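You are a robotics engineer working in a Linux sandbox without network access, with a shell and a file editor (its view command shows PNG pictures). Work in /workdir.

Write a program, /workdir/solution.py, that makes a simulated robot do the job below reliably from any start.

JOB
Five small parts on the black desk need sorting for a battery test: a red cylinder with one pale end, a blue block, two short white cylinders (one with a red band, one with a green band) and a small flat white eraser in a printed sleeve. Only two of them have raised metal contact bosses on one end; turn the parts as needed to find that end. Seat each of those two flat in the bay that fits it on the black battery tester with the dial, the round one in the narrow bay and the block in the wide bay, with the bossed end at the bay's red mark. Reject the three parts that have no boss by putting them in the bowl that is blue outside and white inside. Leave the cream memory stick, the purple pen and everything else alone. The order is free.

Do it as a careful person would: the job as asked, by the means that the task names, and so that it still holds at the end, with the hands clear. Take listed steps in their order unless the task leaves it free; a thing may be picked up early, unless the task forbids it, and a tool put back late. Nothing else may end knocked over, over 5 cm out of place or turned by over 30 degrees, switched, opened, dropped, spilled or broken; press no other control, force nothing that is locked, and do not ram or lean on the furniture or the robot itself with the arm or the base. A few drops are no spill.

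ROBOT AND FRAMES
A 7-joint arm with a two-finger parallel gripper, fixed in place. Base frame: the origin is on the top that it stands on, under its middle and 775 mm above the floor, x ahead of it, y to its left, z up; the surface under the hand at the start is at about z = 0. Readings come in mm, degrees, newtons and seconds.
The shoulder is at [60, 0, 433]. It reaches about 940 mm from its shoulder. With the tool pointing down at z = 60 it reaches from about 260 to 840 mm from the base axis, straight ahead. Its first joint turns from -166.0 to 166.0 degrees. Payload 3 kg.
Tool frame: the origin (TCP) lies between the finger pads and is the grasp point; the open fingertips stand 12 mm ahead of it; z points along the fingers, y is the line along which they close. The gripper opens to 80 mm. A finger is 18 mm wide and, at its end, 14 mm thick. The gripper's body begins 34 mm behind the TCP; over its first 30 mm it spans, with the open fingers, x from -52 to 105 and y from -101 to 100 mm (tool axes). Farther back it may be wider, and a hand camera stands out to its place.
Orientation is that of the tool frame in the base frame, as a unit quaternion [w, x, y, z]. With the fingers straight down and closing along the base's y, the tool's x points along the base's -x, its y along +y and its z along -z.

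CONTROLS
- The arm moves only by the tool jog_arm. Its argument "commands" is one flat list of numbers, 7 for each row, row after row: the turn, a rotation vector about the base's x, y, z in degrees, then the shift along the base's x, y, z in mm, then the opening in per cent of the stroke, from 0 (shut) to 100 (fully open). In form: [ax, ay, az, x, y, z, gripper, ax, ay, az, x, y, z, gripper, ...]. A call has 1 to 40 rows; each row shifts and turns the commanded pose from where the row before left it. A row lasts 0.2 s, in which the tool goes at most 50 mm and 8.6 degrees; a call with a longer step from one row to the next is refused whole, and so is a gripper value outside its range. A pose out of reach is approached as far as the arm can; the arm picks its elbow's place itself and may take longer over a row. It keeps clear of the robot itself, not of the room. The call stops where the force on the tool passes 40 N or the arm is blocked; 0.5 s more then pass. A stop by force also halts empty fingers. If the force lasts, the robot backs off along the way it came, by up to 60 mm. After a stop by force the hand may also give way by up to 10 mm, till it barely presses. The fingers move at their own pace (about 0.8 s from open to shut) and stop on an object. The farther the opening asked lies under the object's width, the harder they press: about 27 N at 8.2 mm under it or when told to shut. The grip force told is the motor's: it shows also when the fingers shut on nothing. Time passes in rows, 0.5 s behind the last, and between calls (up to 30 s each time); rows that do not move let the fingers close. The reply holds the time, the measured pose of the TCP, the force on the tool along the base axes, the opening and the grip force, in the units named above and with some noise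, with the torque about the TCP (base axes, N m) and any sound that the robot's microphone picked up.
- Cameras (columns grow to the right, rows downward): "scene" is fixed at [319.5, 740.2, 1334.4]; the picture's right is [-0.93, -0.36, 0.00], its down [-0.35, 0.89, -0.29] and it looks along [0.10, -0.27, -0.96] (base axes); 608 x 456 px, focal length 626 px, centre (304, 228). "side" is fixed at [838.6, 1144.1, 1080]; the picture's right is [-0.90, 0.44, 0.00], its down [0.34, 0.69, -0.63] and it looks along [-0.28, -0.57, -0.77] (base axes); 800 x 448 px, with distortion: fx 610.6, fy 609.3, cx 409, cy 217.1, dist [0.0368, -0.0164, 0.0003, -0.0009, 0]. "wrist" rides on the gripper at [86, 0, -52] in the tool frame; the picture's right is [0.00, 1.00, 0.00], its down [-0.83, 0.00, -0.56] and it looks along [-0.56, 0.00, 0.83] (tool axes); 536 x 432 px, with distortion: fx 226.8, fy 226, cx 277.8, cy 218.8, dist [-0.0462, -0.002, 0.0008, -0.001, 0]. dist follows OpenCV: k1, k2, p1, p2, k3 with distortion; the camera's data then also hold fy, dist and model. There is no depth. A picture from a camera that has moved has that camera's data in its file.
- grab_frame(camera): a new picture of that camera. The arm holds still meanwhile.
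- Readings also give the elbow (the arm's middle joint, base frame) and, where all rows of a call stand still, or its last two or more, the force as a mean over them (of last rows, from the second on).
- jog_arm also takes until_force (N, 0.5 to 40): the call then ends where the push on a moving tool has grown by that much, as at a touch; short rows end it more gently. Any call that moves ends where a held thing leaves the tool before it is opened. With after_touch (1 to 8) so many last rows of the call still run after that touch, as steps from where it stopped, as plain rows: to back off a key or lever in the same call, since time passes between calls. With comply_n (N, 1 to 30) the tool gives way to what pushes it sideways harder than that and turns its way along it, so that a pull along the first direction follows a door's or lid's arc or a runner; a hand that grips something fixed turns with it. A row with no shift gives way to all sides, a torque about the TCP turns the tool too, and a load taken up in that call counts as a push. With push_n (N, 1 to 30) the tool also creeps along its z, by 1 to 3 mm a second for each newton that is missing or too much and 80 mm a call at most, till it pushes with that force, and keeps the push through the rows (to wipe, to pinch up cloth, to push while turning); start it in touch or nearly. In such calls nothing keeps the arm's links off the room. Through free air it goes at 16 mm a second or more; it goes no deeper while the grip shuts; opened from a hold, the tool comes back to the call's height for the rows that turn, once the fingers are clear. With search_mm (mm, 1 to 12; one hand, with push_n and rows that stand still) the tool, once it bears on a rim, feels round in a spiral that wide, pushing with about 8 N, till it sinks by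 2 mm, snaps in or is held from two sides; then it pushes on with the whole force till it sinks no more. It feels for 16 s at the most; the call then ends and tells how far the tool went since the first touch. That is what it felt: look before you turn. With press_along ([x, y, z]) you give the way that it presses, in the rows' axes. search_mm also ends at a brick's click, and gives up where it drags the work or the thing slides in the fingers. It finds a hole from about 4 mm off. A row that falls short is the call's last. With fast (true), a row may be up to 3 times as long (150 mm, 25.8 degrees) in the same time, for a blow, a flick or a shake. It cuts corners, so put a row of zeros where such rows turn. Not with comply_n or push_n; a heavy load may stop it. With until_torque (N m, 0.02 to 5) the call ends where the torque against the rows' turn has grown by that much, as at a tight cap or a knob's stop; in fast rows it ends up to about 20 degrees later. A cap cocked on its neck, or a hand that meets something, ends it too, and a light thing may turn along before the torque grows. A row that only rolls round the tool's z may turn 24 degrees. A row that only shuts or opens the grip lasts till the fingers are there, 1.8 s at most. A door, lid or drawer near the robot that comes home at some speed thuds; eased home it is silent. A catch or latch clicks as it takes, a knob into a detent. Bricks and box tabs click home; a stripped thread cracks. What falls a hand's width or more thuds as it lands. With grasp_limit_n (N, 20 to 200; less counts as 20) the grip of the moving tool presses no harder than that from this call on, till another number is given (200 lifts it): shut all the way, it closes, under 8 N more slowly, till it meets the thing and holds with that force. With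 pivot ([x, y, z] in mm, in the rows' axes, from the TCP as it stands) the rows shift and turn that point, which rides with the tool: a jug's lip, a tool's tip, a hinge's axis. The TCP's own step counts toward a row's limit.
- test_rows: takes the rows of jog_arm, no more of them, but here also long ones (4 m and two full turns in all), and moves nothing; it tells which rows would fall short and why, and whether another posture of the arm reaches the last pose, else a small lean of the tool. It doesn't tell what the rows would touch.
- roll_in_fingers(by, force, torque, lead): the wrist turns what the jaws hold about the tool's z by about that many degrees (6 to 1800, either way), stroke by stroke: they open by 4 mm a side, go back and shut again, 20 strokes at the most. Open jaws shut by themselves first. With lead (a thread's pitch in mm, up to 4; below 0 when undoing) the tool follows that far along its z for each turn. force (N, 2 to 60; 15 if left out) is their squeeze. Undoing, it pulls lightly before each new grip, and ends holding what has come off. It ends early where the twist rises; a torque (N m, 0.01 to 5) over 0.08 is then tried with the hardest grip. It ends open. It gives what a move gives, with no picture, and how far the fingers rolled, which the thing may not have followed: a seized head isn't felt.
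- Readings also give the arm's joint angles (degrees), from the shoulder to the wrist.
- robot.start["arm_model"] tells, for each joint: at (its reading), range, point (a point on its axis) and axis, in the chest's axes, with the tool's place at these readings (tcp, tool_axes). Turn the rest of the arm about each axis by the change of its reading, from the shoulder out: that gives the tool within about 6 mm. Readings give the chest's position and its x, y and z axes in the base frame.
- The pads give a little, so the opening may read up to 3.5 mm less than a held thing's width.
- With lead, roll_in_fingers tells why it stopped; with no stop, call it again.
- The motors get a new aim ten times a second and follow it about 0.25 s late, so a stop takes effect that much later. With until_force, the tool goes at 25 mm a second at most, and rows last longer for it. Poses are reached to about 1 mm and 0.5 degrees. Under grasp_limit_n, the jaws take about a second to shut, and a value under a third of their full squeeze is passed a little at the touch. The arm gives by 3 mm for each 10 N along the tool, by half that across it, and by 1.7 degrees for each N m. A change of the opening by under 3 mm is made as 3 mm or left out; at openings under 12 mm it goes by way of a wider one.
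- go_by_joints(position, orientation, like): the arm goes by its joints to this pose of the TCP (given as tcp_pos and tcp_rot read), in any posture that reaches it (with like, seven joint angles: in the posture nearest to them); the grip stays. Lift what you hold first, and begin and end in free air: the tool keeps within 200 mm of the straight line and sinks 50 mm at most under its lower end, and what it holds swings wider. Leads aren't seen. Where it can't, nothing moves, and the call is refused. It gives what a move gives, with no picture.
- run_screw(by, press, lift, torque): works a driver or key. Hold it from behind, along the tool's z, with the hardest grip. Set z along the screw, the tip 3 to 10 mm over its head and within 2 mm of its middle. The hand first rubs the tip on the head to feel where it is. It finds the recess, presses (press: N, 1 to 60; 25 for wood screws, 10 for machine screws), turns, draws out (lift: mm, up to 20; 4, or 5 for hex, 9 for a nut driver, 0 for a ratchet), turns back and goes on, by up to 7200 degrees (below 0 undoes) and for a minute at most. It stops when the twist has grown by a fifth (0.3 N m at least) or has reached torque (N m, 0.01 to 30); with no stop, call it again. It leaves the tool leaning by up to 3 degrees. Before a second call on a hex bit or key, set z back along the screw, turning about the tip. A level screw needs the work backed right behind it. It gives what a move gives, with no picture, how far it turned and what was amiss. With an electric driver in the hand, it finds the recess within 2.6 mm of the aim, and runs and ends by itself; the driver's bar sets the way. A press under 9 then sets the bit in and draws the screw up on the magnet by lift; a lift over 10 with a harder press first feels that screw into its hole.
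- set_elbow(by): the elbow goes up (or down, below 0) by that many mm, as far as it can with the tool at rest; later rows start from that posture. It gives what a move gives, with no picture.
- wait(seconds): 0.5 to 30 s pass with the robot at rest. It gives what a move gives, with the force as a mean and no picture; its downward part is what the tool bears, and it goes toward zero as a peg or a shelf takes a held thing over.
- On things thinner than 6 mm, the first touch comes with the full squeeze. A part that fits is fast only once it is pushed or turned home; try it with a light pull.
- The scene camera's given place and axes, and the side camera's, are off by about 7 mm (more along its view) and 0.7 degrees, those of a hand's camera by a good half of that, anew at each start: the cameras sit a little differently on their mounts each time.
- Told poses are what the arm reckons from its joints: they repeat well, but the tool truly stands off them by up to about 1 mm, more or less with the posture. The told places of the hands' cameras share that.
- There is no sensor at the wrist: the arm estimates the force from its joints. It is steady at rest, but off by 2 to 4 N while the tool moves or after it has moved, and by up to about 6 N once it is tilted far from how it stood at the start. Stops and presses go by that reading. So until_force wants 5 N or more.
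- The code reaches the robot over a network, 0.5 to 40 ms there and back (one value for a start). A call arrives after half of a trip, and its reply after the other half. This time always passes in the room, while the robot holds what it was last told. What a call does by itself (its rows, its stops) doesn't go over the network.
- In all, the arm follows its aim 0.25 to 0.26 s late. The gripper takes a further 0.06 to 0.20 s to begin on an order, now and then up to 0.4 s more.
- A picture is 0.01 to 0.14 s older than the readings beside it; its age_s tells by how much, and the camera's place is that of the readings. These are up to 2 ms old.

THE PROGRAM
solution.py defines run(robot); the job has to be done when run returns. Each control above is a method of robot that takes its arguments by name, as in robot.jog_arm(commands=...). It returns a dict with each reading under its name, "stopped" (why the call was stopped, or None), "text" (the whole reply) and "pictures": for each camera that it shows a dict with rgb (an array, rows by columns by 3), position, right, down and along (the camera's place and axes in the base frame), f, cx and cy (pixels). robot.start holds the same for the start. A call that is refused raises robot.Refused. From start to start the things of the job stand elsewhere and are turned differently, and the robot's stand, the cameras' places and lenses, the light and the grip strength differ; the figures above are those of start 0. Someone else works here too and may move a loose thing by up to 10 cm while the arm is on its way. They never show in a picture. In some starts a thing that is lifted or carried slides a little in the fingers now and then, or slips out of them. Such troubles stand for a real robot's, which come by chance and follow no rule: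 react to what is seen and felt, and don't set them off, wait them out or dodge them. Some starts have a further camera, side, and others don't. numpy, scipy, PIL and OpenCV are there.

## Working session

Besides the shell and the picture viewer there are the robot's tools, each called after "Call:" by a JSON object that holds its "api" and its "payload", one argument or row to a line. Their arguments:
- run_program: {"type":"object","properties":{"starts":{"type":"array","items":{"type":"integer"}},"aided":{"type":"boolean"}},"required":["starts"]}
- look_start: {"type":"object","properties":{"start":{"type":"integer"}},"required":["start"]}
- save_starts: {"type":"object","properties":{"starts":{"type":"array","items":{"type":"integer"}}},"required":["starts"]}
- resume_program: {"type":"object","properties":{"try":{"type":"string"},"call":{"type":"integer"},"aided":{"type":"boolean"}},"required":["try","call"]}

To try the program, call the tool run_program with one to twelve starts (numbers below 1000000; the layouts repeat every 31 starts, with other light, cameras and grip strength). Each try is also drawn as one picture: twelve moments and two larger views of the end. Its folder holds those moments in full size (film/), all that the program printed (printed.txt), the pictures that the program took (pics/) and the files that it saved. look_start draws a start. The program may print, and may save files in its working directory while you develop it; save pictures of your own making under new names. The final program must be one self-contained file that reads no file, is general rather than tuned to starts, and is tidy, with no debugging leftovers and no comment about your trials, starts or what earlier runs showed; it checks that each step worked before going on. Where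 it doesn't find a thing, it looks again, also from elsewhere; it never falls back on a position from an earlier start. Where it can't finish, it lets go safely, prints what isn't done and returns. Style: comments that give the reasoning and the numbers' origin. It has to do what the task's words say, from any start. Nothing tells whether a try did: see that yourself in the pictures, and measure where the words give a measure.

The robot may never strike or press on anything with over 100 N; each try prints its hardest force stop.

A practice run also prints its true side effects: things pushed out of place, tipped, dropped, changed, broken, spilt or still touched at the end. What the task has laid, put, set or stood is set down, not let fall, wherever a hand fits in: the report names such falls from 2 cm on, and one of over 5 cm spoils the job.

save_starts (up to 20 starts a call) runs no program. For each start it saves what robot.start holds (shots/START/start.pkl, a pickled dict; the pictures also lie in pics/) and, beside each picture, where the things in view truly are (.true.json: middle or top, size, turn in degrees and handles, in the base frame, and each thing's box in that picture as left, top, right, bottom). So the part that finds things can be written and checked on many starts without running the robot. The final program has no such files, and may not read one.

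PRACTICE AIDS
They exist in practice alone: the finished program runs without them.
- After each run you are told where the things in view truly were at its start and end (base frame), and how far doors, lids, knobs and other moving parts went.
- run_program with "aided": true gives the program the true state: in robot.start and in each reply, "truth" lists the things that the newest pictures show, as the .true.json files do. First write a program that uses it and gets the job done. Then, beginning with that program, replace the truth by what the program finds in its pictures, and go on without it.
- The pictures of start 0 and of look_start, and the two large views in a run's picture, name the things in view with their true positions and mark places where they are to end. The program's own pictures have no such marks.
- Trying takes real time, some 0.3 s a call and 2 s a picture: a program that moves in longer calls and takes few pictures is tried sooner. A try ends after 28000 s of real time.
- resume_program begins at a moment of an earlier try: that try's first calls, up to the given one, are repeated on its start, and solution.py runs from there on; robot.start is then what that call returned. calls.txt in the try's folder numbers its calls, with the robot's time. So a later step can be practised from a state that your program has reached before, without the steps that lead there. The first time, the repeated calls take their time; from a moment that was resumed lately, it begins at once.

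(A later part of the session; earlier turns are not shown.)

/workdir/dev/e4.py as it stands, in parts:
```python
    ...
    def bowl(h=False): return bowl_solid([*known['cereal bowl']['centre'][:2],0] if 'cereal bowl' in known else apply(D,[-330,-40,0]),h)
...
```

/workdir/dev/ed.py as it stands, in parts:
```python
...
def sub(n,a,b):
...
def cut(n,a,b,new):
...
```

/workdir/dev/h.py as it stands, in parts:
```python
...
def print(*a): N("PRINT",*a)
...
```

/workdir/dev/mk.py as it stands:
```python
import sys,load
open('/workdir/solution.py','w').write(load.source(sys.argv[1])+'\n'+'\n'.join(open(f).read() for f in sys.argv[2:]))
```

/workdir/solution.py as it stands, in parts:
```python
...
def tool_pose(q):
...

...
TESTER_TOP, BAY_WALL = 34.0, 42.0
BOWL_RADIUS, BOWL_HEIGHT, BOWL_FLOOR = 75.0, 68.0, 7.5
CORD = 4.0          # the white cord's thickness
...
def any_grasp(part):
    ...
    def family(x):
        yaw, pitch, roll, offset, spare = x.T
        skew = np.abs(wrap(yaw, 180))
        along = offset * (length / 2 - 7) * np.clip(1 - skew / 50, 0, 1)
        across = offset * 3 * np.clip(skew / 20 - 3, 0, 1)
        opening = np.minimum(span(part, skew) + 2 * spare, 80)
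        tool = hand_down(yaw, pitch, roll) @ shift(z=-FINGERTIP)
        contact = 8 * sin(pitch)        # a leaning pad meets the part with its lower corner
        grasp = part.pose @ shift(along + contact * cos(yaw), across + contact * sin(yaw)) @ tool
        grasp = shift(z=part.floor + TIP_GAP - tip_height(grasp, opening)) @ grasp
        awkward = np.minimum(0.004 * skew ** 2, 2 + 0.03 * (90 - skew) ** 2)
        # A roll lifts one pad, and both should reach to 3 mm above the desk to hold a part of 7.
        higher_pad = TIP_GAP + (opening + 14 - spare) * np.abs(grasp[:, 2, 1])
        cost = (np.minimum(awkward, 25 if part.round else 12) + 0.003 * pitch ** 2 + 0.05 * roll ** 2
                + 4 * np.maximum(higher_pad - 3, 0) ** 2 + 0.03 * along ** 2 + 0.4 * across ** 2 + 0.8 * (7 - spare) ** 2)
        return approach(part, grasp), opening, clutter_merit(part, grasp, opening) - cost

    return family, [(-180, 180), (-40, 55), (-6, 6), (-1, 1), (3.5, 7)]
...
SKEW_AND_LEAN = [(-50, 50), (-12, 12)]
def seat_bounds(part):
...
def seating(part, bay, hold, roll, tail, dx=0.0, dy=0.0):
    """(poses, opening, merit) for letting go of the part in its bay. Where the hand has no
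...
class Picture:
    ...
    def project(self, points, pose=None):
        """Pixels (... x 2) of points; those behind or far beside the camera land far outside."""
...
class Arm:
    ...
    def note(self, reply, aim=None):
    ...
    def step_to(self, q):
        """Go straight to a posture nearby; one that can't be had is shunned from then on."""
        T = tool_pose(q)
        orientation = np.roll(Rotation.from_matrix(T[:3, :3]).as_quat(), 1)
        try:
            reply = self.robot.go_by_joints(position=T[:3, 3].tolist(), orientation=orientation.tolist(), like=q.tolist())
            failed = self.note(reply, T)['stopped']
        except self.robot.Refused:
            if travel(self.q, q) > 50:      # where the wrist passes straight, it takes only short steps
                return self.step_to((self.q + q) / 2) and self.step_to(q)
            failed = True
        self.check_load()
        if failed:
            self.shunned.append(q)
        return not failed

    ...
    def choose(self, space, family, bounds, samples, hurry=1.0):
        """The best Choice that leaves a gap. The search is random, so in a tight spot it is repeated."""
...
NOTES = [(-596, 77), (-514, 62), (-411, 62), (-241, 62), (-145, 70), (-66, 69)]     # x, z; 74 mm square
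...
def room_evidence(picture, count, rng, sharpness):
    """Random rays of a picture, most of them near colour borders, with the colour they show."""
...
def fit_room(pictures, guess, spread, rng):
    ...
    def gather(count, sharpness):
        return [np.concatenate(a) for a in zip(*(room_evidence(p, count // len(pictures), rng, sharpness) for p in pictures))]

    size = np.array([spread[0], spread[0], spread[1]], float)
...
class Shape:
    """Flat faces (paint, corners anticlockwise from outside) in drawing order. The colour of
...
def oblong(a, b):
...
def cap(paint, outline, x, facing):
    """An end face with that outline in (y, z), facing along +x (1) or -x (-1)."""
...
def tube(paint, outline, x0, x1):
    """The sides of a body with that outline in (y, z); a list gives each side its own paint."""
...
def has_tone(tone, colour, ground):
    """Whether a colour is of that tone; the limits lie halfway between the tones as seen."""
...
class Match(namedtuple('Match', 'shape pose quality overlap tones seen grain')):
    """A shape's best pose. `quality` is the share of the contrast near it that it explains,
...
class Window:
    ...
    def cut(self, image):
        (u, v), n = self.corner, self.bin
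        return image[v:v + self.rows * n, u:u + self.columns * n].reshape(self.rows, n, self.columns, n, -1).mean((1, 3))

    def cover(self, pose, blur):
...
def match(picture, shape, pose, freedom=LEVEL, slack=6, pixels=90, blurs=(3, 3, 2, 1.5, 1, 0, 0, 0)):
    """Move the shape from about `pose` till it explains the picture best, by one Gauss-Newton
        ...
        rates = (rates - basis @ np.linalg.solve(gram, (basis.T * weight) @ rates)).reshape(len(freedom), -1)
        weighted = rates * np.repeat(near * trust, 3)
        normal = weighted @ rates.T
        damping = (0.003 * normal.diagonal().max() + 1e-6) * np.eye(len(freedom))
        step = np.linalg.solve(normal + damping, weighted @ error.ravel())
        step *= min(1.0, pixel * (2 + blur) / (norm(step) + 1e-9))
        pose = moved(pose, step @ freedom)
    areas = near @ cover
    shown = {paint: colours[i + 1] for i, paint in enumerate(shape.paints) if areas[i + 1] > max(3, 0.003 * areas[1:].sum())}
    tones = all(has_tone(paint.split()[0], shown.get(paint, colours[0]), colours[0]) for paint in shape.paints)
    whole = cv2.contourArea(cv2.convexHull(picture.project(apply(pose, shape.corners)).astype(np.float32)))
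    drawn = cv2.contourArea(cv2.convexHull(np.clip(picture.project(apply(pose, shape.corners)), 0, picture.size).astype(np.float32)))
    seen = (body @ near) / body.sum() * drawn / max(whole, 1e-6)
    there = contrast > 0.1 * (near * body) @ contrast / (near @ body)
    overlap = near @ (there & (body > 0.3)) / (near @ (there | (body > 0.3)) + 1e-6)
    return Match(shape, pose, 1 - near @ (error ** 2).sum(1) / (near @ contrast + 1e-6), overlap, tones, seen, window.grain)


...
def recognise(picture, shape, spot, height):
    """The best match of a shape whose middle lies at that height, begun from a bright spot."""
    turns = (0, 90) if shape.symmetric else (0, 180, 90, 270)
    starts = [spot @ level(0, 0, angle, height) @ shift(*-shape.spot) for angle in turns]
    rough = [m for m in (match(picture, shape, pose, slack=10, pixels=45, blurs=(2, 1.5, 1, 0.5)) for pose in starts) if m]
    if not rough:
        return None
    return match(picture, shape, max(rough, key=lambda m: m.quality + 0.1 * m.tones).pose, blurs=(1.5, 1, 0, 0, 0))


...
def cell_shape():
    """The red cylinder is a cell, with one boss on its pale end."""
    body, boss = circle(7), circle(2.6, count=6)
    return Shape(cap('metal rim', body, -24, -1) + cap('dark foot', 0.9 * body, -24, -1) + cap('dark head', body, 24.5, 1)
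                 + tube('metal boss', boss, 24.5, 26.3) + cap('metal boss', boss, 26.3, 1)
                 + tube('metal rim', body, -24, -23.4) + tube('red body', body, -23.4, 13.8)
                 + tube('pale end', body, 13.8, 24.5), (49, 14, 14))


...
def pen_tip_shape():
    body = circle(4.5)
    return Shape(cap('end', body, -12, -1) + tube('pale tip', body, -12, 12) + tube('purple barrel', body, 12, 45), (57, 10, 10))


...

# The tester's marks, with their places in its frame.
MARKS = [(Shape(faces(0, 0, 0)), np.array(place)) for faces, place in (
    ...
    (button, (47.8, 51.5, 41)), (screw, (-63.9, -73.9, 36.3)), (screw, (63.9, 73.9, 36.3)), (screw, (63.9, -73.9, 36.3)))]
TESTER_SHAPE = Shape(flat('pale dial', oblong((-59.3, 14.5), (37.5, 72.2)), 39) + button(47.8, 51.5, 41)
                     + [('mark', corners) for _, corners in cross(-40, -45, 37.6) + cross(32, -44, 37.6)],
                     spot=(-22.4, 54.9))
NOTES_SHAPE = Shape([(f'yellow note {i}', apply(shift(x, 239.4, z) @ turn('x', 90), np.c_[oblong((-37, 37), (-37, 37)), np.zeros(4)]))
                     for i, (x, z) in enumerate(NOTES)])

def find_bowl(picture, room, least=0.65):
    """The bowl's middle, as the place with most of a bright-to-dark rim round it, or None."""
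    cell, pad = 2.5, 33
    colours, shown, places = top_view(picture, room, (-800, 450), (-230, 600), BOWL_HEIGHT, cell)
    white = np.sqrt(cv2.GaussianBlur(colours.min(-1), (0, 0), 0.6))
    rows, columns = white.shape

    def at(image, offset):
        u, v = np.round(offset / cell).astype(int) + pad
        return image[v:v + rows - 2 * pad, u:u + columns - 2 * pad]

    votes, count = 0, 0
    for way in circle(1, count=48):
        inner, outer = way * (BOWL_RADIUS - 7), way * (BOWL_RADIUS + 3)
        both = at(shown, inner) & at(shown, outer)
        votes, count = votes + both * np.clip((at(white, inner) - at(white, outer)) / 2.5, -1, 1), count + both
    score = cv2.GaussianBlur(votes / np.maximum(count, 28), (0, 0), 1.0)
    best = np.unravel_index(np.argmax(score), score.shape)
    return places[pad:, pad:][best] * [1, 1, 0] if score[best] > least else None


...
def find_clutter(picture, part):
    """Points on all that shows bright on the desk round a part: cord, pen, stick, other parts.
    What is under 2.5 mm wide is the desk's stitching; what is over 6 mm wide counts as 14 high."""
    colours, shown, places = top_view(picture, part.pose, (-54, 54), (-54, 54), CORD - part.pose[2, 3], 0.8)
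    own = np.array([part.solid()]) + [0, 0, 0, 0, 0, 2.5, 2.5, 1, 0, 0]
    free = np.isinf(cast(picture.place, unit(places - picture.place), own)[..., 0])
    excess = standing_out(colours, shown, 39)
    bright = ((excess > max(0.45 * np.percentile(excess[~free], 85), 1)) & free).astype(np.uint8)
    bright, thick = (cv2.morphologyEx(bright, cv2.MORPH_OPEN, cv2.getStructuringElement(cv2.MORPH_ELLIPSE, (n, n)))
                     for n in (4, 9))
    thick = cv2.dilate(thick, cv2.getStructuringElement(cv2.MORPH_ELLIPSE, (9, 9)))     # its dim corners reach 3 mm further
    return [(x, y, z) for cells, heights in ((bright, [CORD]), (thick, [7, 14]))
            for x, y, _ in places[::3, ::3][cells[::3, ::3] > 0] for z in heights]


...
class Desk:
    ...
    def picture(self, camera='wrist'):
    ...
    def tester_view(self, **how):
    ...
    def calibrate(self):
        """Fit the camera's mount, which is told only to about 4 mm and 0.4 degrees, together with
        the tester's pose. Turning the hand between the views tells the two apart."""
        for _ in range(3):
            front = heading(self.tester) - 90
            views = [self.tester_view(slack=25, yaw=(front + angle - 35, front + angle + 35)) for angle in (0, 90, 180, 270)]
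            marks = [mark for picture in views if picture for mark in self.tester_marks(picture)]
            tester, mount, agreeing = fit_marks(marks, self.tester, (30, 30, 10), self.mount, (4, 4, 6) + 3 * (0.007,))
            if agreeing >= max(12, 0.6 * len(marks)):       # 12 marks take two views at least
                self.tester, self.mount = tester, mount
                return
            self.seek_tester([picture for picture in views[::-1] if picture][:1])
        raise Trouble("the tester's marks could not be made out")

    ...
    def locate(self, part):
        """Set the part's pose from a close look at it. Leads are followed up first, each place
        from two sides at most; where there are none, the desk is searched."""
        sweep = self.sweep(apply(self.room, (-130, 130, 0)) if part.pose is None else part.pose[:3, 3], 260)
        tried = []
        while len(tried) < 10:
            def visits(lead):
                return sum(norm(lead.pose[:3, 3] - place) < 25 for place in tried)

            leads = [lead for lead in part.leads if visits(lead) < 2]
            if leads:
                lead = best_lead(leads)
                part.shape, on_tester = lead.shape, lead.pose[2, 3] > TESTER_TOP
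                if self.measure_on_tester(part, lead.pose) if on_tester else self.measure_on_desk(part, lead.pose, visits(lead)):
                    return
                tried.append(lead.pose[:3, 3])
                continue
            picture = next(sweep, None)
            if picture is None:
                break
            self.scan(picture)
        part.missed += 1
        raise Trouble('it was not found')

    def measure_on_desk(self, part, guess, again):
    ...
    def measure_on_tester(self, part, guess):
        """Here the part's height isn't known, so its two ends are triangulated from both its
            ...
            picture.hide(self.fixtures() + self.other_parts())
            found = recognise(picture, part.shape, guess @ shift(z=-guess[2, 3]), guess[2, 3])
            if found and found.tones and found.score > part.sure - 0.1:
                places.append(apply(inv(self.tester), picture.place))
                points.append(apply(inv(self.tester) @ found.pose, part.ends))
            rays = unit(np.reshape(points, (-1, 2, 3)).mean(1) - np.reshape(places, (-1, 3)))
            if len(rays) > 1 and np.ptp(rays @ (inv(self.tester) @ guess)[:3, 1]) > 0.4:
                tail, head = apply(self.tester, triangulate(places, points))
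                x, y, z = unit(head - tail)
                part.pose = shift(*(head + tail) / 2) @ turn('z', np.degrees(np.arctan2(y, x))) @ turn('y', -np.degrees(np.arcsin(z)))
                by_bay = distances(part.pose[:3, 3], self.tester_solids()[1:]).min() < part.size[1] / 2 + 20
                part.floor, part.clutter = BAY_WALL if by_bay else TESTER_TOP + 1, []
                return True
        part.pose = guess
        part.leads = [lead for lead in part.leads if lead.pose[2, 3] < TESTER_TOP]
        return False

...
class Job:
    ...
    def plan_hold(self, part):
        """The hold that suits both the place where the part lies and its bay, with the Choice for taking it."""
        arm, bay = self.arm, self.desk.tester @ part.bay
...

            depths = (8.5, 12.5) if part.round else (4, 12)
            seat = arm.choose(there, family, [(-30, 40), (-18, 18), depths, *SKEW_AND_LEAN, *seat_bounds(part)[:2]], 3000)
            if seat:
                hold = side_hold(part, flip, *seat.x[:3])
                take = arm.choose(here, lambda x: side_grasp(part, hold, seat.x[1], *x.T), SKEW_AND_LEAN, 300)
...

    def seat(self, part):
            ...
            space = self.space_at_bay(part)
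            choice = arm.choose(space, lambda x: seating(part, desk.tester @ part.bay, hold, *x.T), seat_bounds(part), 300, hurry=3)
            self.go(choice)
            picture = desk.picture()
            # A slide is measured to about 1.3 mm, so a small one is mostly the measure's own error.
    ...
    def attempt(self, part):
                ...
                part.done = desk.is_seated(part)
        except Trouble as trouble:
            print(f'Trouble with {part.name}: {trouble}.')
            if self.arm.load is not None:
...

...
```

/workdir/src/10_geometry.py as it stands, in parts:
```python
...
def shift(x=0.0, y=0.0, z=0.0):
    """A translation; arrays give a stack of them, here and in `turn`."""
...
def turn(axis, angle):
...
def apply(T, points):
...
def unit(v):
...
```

```bash
cd /workdir/dev; cat ed.py; cat h.py; cat sm.sh; python3 -c "import pyflakes" ; python3 mk.py 99; awk 'length>120{print FILENAME": "FNR": "length}' ../src/*.py; python3 - <<'E'
import re,ast,collections
s=open('/workdir/solution.py').read()
t=ast.parse(s)
names=collections.Counter(re.findall(r'[A-Za-z_][A-Za-z_0-9]*',s))
for n in ast.walk(t):
    if isinstance(n,(ast.FunctionDef,ast.ClassDef)) and names[n.name]<2: print('unused def',n.name)
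    if isinstance(n,ast.Name) and names[n.id]<2: print('single',n.id,n.lineno)
    if isinstance(n,ast.Attribute) and isinstance(n.ctx,ast.Store) and names[n.attr]<2: print('attr',n.attr)
    if isinstance(n,ast.FunctionDef):
        used={m.id for m in ast.walk(n) if isinstance(m,ast.Name) and isinstance(m.ctx,ast.Load)}
        for a in n.args.args:
            if a.arg not in used and a.arg!='self': print('unused arg',n.name,a.arg)
        for m in ast.walk(n):
            if isinstance(m,ast.Name) and isinstance(m.ctx,ast.Store) and m.id not in used and m.id!='_': print('unused local',n.name,m.id)
E
```

```text
import glob
def sub(n,a,b):
    f=glob.glob(f'/workdir/src/{n}_*.py')[0] if isinstance(n,int) else n
    s=open(f).read(); assert s.count(a)==1,(f,a,s.count(a)); open(f,'w').write(s.replace(a,b))
def cut(n,a,b,new):
    f=glob.glob(f'/workdir/src/{n}_*.py')[0] if isinstance(n,int) else n
    s=open(f).read(); assert s.count(a)==1,(f,a,s.count(a)); i=s.index(a); j=len(s) if b is None else s.index(b,i+1); open(f,'w').write(s[:i]+new+s[j:])

# ---- DEV harness
import pickle,time,builtins,traceback
np.set_printoptions(suppress=True,linewidth=200,precision=1)
DEV=dict(truth=[],log=[],n=0,clock=0,job=None,calls=0,moves=[],at={})
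def N(*a):
    with open('notes.txt','a') as f: builtins.print('[%d|%.0fs]'%(DEV['calls'],DEV['clock']),*a,file=f)
def print(*a): N("PRINT",*a)
TN={'the cylinder with the red band':'cartridge fuse','the cylinder with the green band':'cartridge fuse','the eraser':'eraser','the red cylinder':'aa cell','the blue block':'nine volt battery'}
def tpose(part,near):
    c=[t for t in DEV['truth'] if t['name']==TN[part.name]]
    if not c: return None,None
    t=min(c,key=lambda t:norm(t['centre']-near[:3,3])); return level(*t['centre'][:2],t['yaw']-(0 if part.name=='the eraser' else 90),t['centre'][2]),t
def err(part,X):
    T,t=tpose(part,X)
    if T is None: return 'notruth'
    E=inv(T)@X; return 'err %s %.0fdeg tilt %s'%(E[:3,3],wrap(heading(E),180 if part.shape.symmetric else 360),t['tilt'])
def ttester():
    a=[t for t in DEV['truth'] if t['name']=='tester cell bay']; b=[t for t in DEV['truth'] if t['name']=='tester nine volt bay']
    if not(a and b): return None
    D=turn('z',a[0]['yaw']); o=(np.array(a[0]['top'])+np.array(b[0]['top']))/2-apply(D,[-4,-26,0]); D[:2,3]=o[:2]; return D
def perr(A,B): return 'none' if A is None or B is None else '%s %.1fdeg'%((inv(A)@B)[:2,3],heading(inv(A)@B))
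class Spy:
    def __init__(s,r): s.r=r; s.start=r.start; s.Refused=r.Refused; DEV['truth']=r.start.get('truth',[])
    def __getattr__(s,k):
        def f(**kw):
            DEV['calls']+=1; j=DEV['job']; q0=j.arm.q; t0=DEV['clock']
            try: o=getattr(s.r,k)(**kw)
            except s.r.Refused as e: N('REFUSED',k,str(e)[:30],q0,np.array(kw.get('like',0)),j.arm.width,Space(STAND,j.arm.width).clearance(between(q0,np.array(kw.get('like',q0)))).min()); DEV['calls']-=1; DEV['moves'].append(dict(k='refused',q0=q0,q=np.array(kw.get('like',q0)),w=j.arm.width,load=j.arm.load)); raise
            DEV['clock']=o.get('clock',DEV['clock'])
            if 'joint angles' in o: DEV['moves'].append(dict(k=k,call=DEV['calls'],q0=q0,q=np.array(o['joint angles']),dt=DEV['clock']-t0,w=o['width'],load=j.arm.load,truth=o.get('truth'),like=kw.get('like')))
            for t in o.get('truth',[]):
                if t['name'] in ('cereal bowl','battery tester','pen','memory stick','pocket camera','headphones'):
                    old=DEV['at'].setdefault(t['name'],t)
                    if norm(np.subtract(old['centre'],t['centre']))>1.8 or abs(wrap(old['yaw']-t['yaw']))>1.5: N('SHIFTED',t['name'],old['centre'],t['centre'],old['yaw'],t['yaw']); DEV['at'][t['name']]=t
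            if o.get('stopped'): N('STOPPED',k,o['stopped'][:40],o.get('wrist_force'),o.get('tcp_pos'))
            if k=='grab_frame':
                DEV['truth']=o.get('truth',[]); DEV['n']+=1; j=DEV['job']; d=j.desk
                DEV['log'].append(dict(n=DEV['n'],call=DEV['calls'],cam=kw['camera'],data={a:b for a,b in o['pictures'][kw['camera']].items() if a!='rgb'},png=cv2.imencode('.png',np.asarray(o['pictures'][kw['camera']]['rgb']))[1],truth=DEV['truth'],q=j.arm.q,tool=j.arm.pose,width=j.arm.width,mount=d.mount,tester=d.tester,room=d.room,bowl=d.bowl,stack=[f.name for f in traceback.extract_stack() if f.name not in('f','g')][-7:],part=DEV.get('part')))
            return o
        return f
def trace(owner,name,show):
    old=getattr(owner,name) if owner else globals()[name]
    def g(*a,**k):
        r=old(*a,**k); s=show(r,*a,**k)
        if s is not None: N(name,s)
        return r
    setattr(owner,name,g) if owner else globals().__setitem__(name,g)
_ji=Job.__init__
def ji(s,r): DEV['job']=s; DEV['D']=ttester(); _ji(s,r); N('room0',perr(DEV['D'],s.desk.room))
Job.__init__=ji
_ja=Job.attempt
def ja(s,p): DEV['part']=p.name; N('=====',p.name); return _ja(s,p)
Job.attempt=ja
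trace(Desk,'get_bearings',lambda r,d:'room %s doubt %s tester %s leads %s'%(perr(DEV['D'],d.room),d.doubt,perr(DEV['D'],d.tester),[len(p.leads) for p in d.parts]))
trace(Desk,'fit_notes',lambda r,d,p:r)
trace(Desk,'seek_bowl',lambda r,d,p:'#%d %s'%(DEV['n'],apply(inv(d.room),d.bowl)))
trace(Desk,'seek_tester',lambda r,d,p:'#%d %s'%(DEV['n'],perr(d.room,d.tester)))
trace(None,'fit_marks',lambda r,m,*a:'#%d %d/%d %s'%(DEV['n'],r[2],len(m),perr(ttester(),r[0])))
trace(Desk,'view',lambda r,d,sp,*a,**k:None if r else 'FAILED %s %s'%(apply(inv(d.room),sp.mean(0)),k))
trace(Desk,'scan',lambda r,d,p:'#%d '%DEV['n']+' '.join('%s:%.2f@%d,%d,%d'%(q.name.split()[-2 if 'band' in q.name else -1],m.score,*apply(inv(d.room),m.pose[:3,3])) for q,m in r))
trace(Desk,'measure_on_desk',lambda r,d,p,*a:'%s %s clutter %d'%(r,err(p,p.pose) if r else '',len(p.clutter)))
trace(Desk,'measure_on_tester',lambda r,d,p,*a:'%s %s'%(r,err(p,p.pose)))
def _seated(r,d,p):
    if p.pose[2,3]<30: return None
    T,t=tpose(p,p.pose); D=ttester()
    return '%s ends %s true %s'%(r,(apply(inv(d.tester@p.bay)@p.pose,np.array([(-.5,0,0),(.5,0,0)])*p.size)-np.array([(-.5,0,.5),(.5,0,.5)])*p.size).ravel(),None if T is None or D is None else ((inv(D@p.bay)@T)[:3,3],round(heading(inv(D@p.bay)@T)),t['tilt'],t['foot_top_z']))
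trace(Desk,'is_seated',_seated)
trace(Job,'drift',lambda r,j,p:'#%d moved %.1f unseen %d %s'%(DEV['n'],norm((r@p.pose-p.pose)[:3,3]),p.unseen,err(p,r@p.pose)))
trace(Job,'pick',lambda r,j,p,c,*w:'x %s gap %.0f width %.1f'%(c.x,c.gap,j.arm.width))
trace(Job,'go',lambda r,j,c:None if j.arm.load is None else 'x %s gap %.0f'%(c.x,c.gap))
trace(None,'find_slide',lambda r,pic,p,h:'#%d %s -> %s'%(DEV['n'],r and round(r,1),err(p,pic.tool@inv(h)@shift(r if abs(r)>2.5 else r/3))))
trace(None,'new_in_bowl',lambda r,*a:'#%d %d'%(DEV['n'],r))
trace(Arm,'jog',lambda r,a,*x:None if r<1.2 else 'missing %.1f'%r)
trace(Arm,'go',lambda r,*a:None if r else 'FAILED')
trace(None,'way_out',lambda r,sp,*a:None if len(r)==1 else sp.clearance(r))
_run=run
def run(robot):
    t=time.process_time()
    try: _run(Spy(robot))
    except Exception: N(traceback.format_exc()[-900:]); builtins.print('CRASH')
    finally:
        N('END cpu %.0f'%(time.process_time()-t)); pickle.dump(dict(log=DEV['log'],moves=DEV['moves'],start=dict(robot.start)),open('log.pkl','wb'))
#!/bin/bash
# short digest of the notes of a run
for d in /workdir/runs/$1_start*; do echo "## $(basename $d) $(grep -c REFUSED $d/notes.txt) refused"; grep -E "${2:-PRINT|SHIFTED|STOPPED|FAILED|Trace|Error|END|False}" $d/notes.txt | cut -c1-${3:-150} | sed 's/the cylinder with the //; s/array//; s/stopped in row//; s/: the force on the tool//; s/PRINT Trouble with//'; done
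../src/35_grasp.py: 121: 122
../src/45_motion.py: 67: 122
../src/50_room.py: 95: 126
../src/55_match.py: 93: 121
../src/55_match.py: 161: 125
../src/55_match.py: 164: 133
../src/55_match.py: 168: 124
../src/55_match.py: 211: 123
../src/57_things.py: 15: 122
../src/57_things.py: 54: 129
../src/57_things.py: 79: 122
../src/57_things.py: 83: 134
../src/57_things.py: 150: 124
../src/60_desk.py: 172: 125
../src/60_desk.py: 257: 129
../src/60_desk.py: 307: 134
../src/80_job.py: 135: 122
../src/80_job.py: 150: 132
single Exception 796
single BOWL_FLOOR 512
single isinstance 1056
single str 1056
single dict 1024
single slice 1027
single tuple 737Traceback (most recent call last):
  File "<string>", line 1, in <module>
    import pyflakes
ModuleNotFoundError: No module named 'pyflakes'
```

```bash
cd /workdir/dev; cp -r ../src /workdir/dev/src_bak1; python3 - <<'E'
from ed import *
s=open('/workdir/src/10_geometry.py').read()
doc='''"""Sort five small parts: the two with bosses into the battery tester, the rest into the bowl.

The bosses are on the pale end of the red cylinder (a cell) and on one end of the blue block (a
battery). The two banded cylinders (fuses) and the eraser have none.

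1. The furniture is placed from the pictures, so that the whole arm can be planned round it.
2. The tester's marks, seen from four sides, give its pose and calibrate the hand's camera.
3. A part is found by drawing its shape as the camera would see it. The shapes include the
   bosses, so the best match also tells the bossed end. Just before the grasp it is seen again.
4. Bowl and tester are looked at again before a part is let go, as somebody may have moved them,
   and afterwards a picture has to show the part in the bowl, or flat in its bay.

A step that fails raises Trouble: what is held is set down, and the part is looked for anew.
"""

'''
open('/workdir/src/10_geometry.py','w').write(doc+s)
sub(35,"BOWL_RADIUS, BOWL_HEIGHT, BOWL_FLOOR = 75.0, 68.0, 7.5","BOWL_RADIUS, BOWL_HEIGHT = 75.0, 68.0")
sub(35,"""        cost = (np.minimum(awkward, 25 if part.round else 12) + 0.003 * pitch ** 2 + 0.05 * roll ** 2
                + 4 * np.maximum(higher_pad - 3, 0) ** 2 + 0.03 * along ** 2 + 0.4 * across ** 2 + 0.8 * (7 - spare) ** 2)
""","""        cost = (np.minimum(awkward, 25 if part.round else 12) + 0.003 * pitch ** 2 + 0.05 * roll ** 2
                + 4 * np.maximum(higher_pad - 3, 0) ** 2 + 0.03 * along ** 2 + 0.4 * across ** 2
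                + 0.8 * (7 - spare) ** 2)
""")
sub(45,"""        T = tool_pose(q)
        orientation = np.roll(Rotation.from_matrix(T[:3, :3]).as_quat(), 1)
        try:
            reply = self.robot.go_by_joints(position=T[:3, 3].tolist(), orientation=orientation.tolist(), like=q.tolist())
""","""        T = tool_pose(q)
        orientation = np.roll(Rotation.from_matrix(T[:3, :3]).as_quat(), 1).tolist()
        try:
            reply = self.robot.go_by_joints(position=T[:3, 3].tolist(), orientation=orientation, like=q.tolist())
""")
sub(50,"""        return [np.concatenate(a) for a in zip(*(room_evidence(p, count // len(pictures), rng, sharpness) for p in pictures))]
""","""        each = [room_evidence(picture, count // len(pictures), rng, sharpness) for picture in pictures]
        return [np.concatenate(a) for a in zip(*each)]
""")
sub(55,"""        return image[v:v + self.rows * n, u:u + self.columns * n].reshape(self.rows, n, self.columns, n, -1).mean((1, 3))
""","""        image = image[v:v + self.rows * n, u:u + self.columns * n]
        return image.reshape(self.rows, n, self.columns, n, -1).mean((1, 3))
""")
cut(55,"    shown = {paint: colours[i + 1]","    seen = (body @ near)","""    least = max(3, 0.003 * areas[1:].sum())
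    shown = {paint: colours[i + 1] for i, paint in enumerate(shape.paints) if areas[i + 1] > least}
    tones = all(has_tone(paint.split()[0], shown.get(paint, colours[0]), colours[0]) for paint in shape.paints)
    outline = picture.project(apply(pose, shape.corners))
    whole, drawn = (cv2.contourArea(cv2.convexHull(points.astype(np.float32)))
                    for points in (outline, np.clip(outline, 0, picture.size)))
""")
sub(55,"""    return Match(shape, pose, 1 - near @ (error ** 2).sum(1) / (near @ contrast + 1e-6), overlap, tones, seen, window.grain)
""","""    quality = 1 - near @ (error ** 2).sum(1) / (near @ contrast + 1e-6)
    return Match(shape, pose, quality, overlap, tones, seen, window.grain)
""")
sub(55,"""    rough = [m for m in (match(picture, shape, pose, slack=10, pixels=45, blurs=(2, 1.5, 1, 0.5)) for pose in starts) if m]
""","""    rough = [match(picture, shape, pose, slack=10, pixels=45, blurs=(2, 1.5, 1, 0.5)) for pose in starts]
    rough = [m for m in rough if m]
""")
sub(57,"""    return Shape(cap('metal rim', body, -24, -1) + cap('dark foot', 0.9 * body, -24, -1) + cap('dark head', body, 24.5, 1)
                 + tube('metal boss', boss, 24.5, 26.3) + cap('metal boss', boss, 26.3, 1)
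""","""    return Shape(cap('metal rim', body, -24, -1) + cap('dark foot', 0.9 * body, -24, -1)
                 + cap('dark head', body, 24.5, 1)
                 + tube('metal boss', boss, 24.5, 26.3) + cap('metal boss', boss, 26.3, 1)
""")
sub(57,"""    return Shape(cap('end', body, -12, -1) + tube('pale tip', body, -12, 12) + tube('purple barrel', body, 12, 45), (57, 10, 10))
""","""    faces = cap('end', body, -12, -1) + tube('pale tip', body, -12, 12) + tube('purple barrel', body, 12, 45)
    return Shape(faces, (57, 10, 10))
""")
cut(57,"# The tester's marks, with their places","TESTER_SHAPE =","""def note(x, z):
    square = np.c_[oblong((-37, 37), (-37, 37)), np.zeros(4)]
    return f'yellow note at {x}', apply(shift(x, 239.4, z) @ turn('x', 90), square)


# The tester's marks, with their places in its frame.
MARKS = [(Shape(faces(0, 0, 0)), np.array(place)) for faces, place in (
    (cross, (-40, -45, 37.6)), (cross, (32, -44, 37.6)), (minus, (-40, -7, 37.6)), (minus, (32, -8, 37.6)),
    (button, (47.8, 51.5, 41)),
    (screw, (-63.9, -73.9, 36.3)), (screw, (63.9, 73.9, 36.3)), (screw, (63.9, -73.9, 36.3)))]
""")
cut(57,"NOTES_SHAPE = Shape(","\n\ndef find_bowl","NOTES_SHAPE = Shape([note(x, z) for x, z in NOTES])\n")
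sub(57,"""    thick = cv2.dilate(thick, cv2.getStructuringElement(cv2.MORPH_ELLIPSE, (9, 9)))     # its dim corners reach 3 mm further
""","""    # A thick thing's dim corners reach 3 mm further than what shows bright.
    thick = cv2.dilate(thick, cv2.getStructuringElement(cv2.MORPH_ELLIPSE, (9, 9)))
""")
sub(60,"""            views = [self.tester_view(slack=25, yaw=(front + angle - 35, front + angle + 35)) for angle in (0, 90, 180, 270)]
""","""            views = [self.tester_view(slack=25, yaw=(yaw - 35, yaw + 35)) for yaw in front + np.arange(0, 360, 90)]
""")
sub(60,"""                part.shape, on_tester = lead.shape, lead.pose[2, 3] > TESTER_TOP
                if self.measure_on_tester(part, lead.pose) if on_tester else self.measure_on_desk(part, lead.pose, visits(lead)):
                    return
""","""                part.shape = lead.shape
                if lead.pose[2, 3] > TESTER_TOP:
                    if self.measure_on_tester(part, lead.pose):
                        return
                elif self.measure_on_desk(part, lead.pose, visits(lead)):
                    return
""")
sub(60,"""                x, y, z = unit(head - tail)
                part.pose = shift(*(head + tail) / 2) @ turn('z', np.degrees(np.arctan2(y, x))) @ turn('y', -np.degrees(np.arcsin(z)))
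""","""                x, y, z = unit(head - tail)
                yaw, rise = np.degrees([np.arctan2(y, x), np.arcsin(z)])
                part.pose = shift(*(head + tail) / 2) @ turn('z', yaw) @ turn('y', -rise)
""")
sub(80,"""            depths = (8.5, 12.5) if part.round else (4, 12)
            seat = arm.choose(there, family, [(-30, 40), (-18, 18), depths, *SKEW_AND_LEAN, *seat_bounds(part)[:2]], 3000)
""","""            depths = (8.5, 12.5) if part.round else (4, 12)
            bounds = [(-30, 40), (-18, 18), depths, *SKEW_AND_LEAN, *seat_bounds(part)[:2]]
            seat = arm.choose(there, family, bounds, 3000)
""")
sub(80,"""            choice = arm.choose(space, lambda x: seating(part, desk.tester @ part.bay, hold, *x.T), seat_bounds(part), 300, hurry=3)
""","""            choice = arm.choose(space, lambda x: seating(part, desk.tester @ part.bay, hold, *x.T),
                                seat_bounds(part), 300, hurry=3)
""")
sub(80,"""        except Trouble as trouble:
            print(f'Trouble with""","""        except (Trouble, self.arm.robot.Refused) as trouble:
            print(f'Trouble with""")
E
python3 mk.py 99; awk 'length>120{print FILENAME": "FNR": "length}' ../src/*.py; cd ..; python3 -c "import solution"; grep -n "open(\|DEV\|pickle" solution.py; wc solution.py
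```

```text
  2013  13667 103955 solution.py
```

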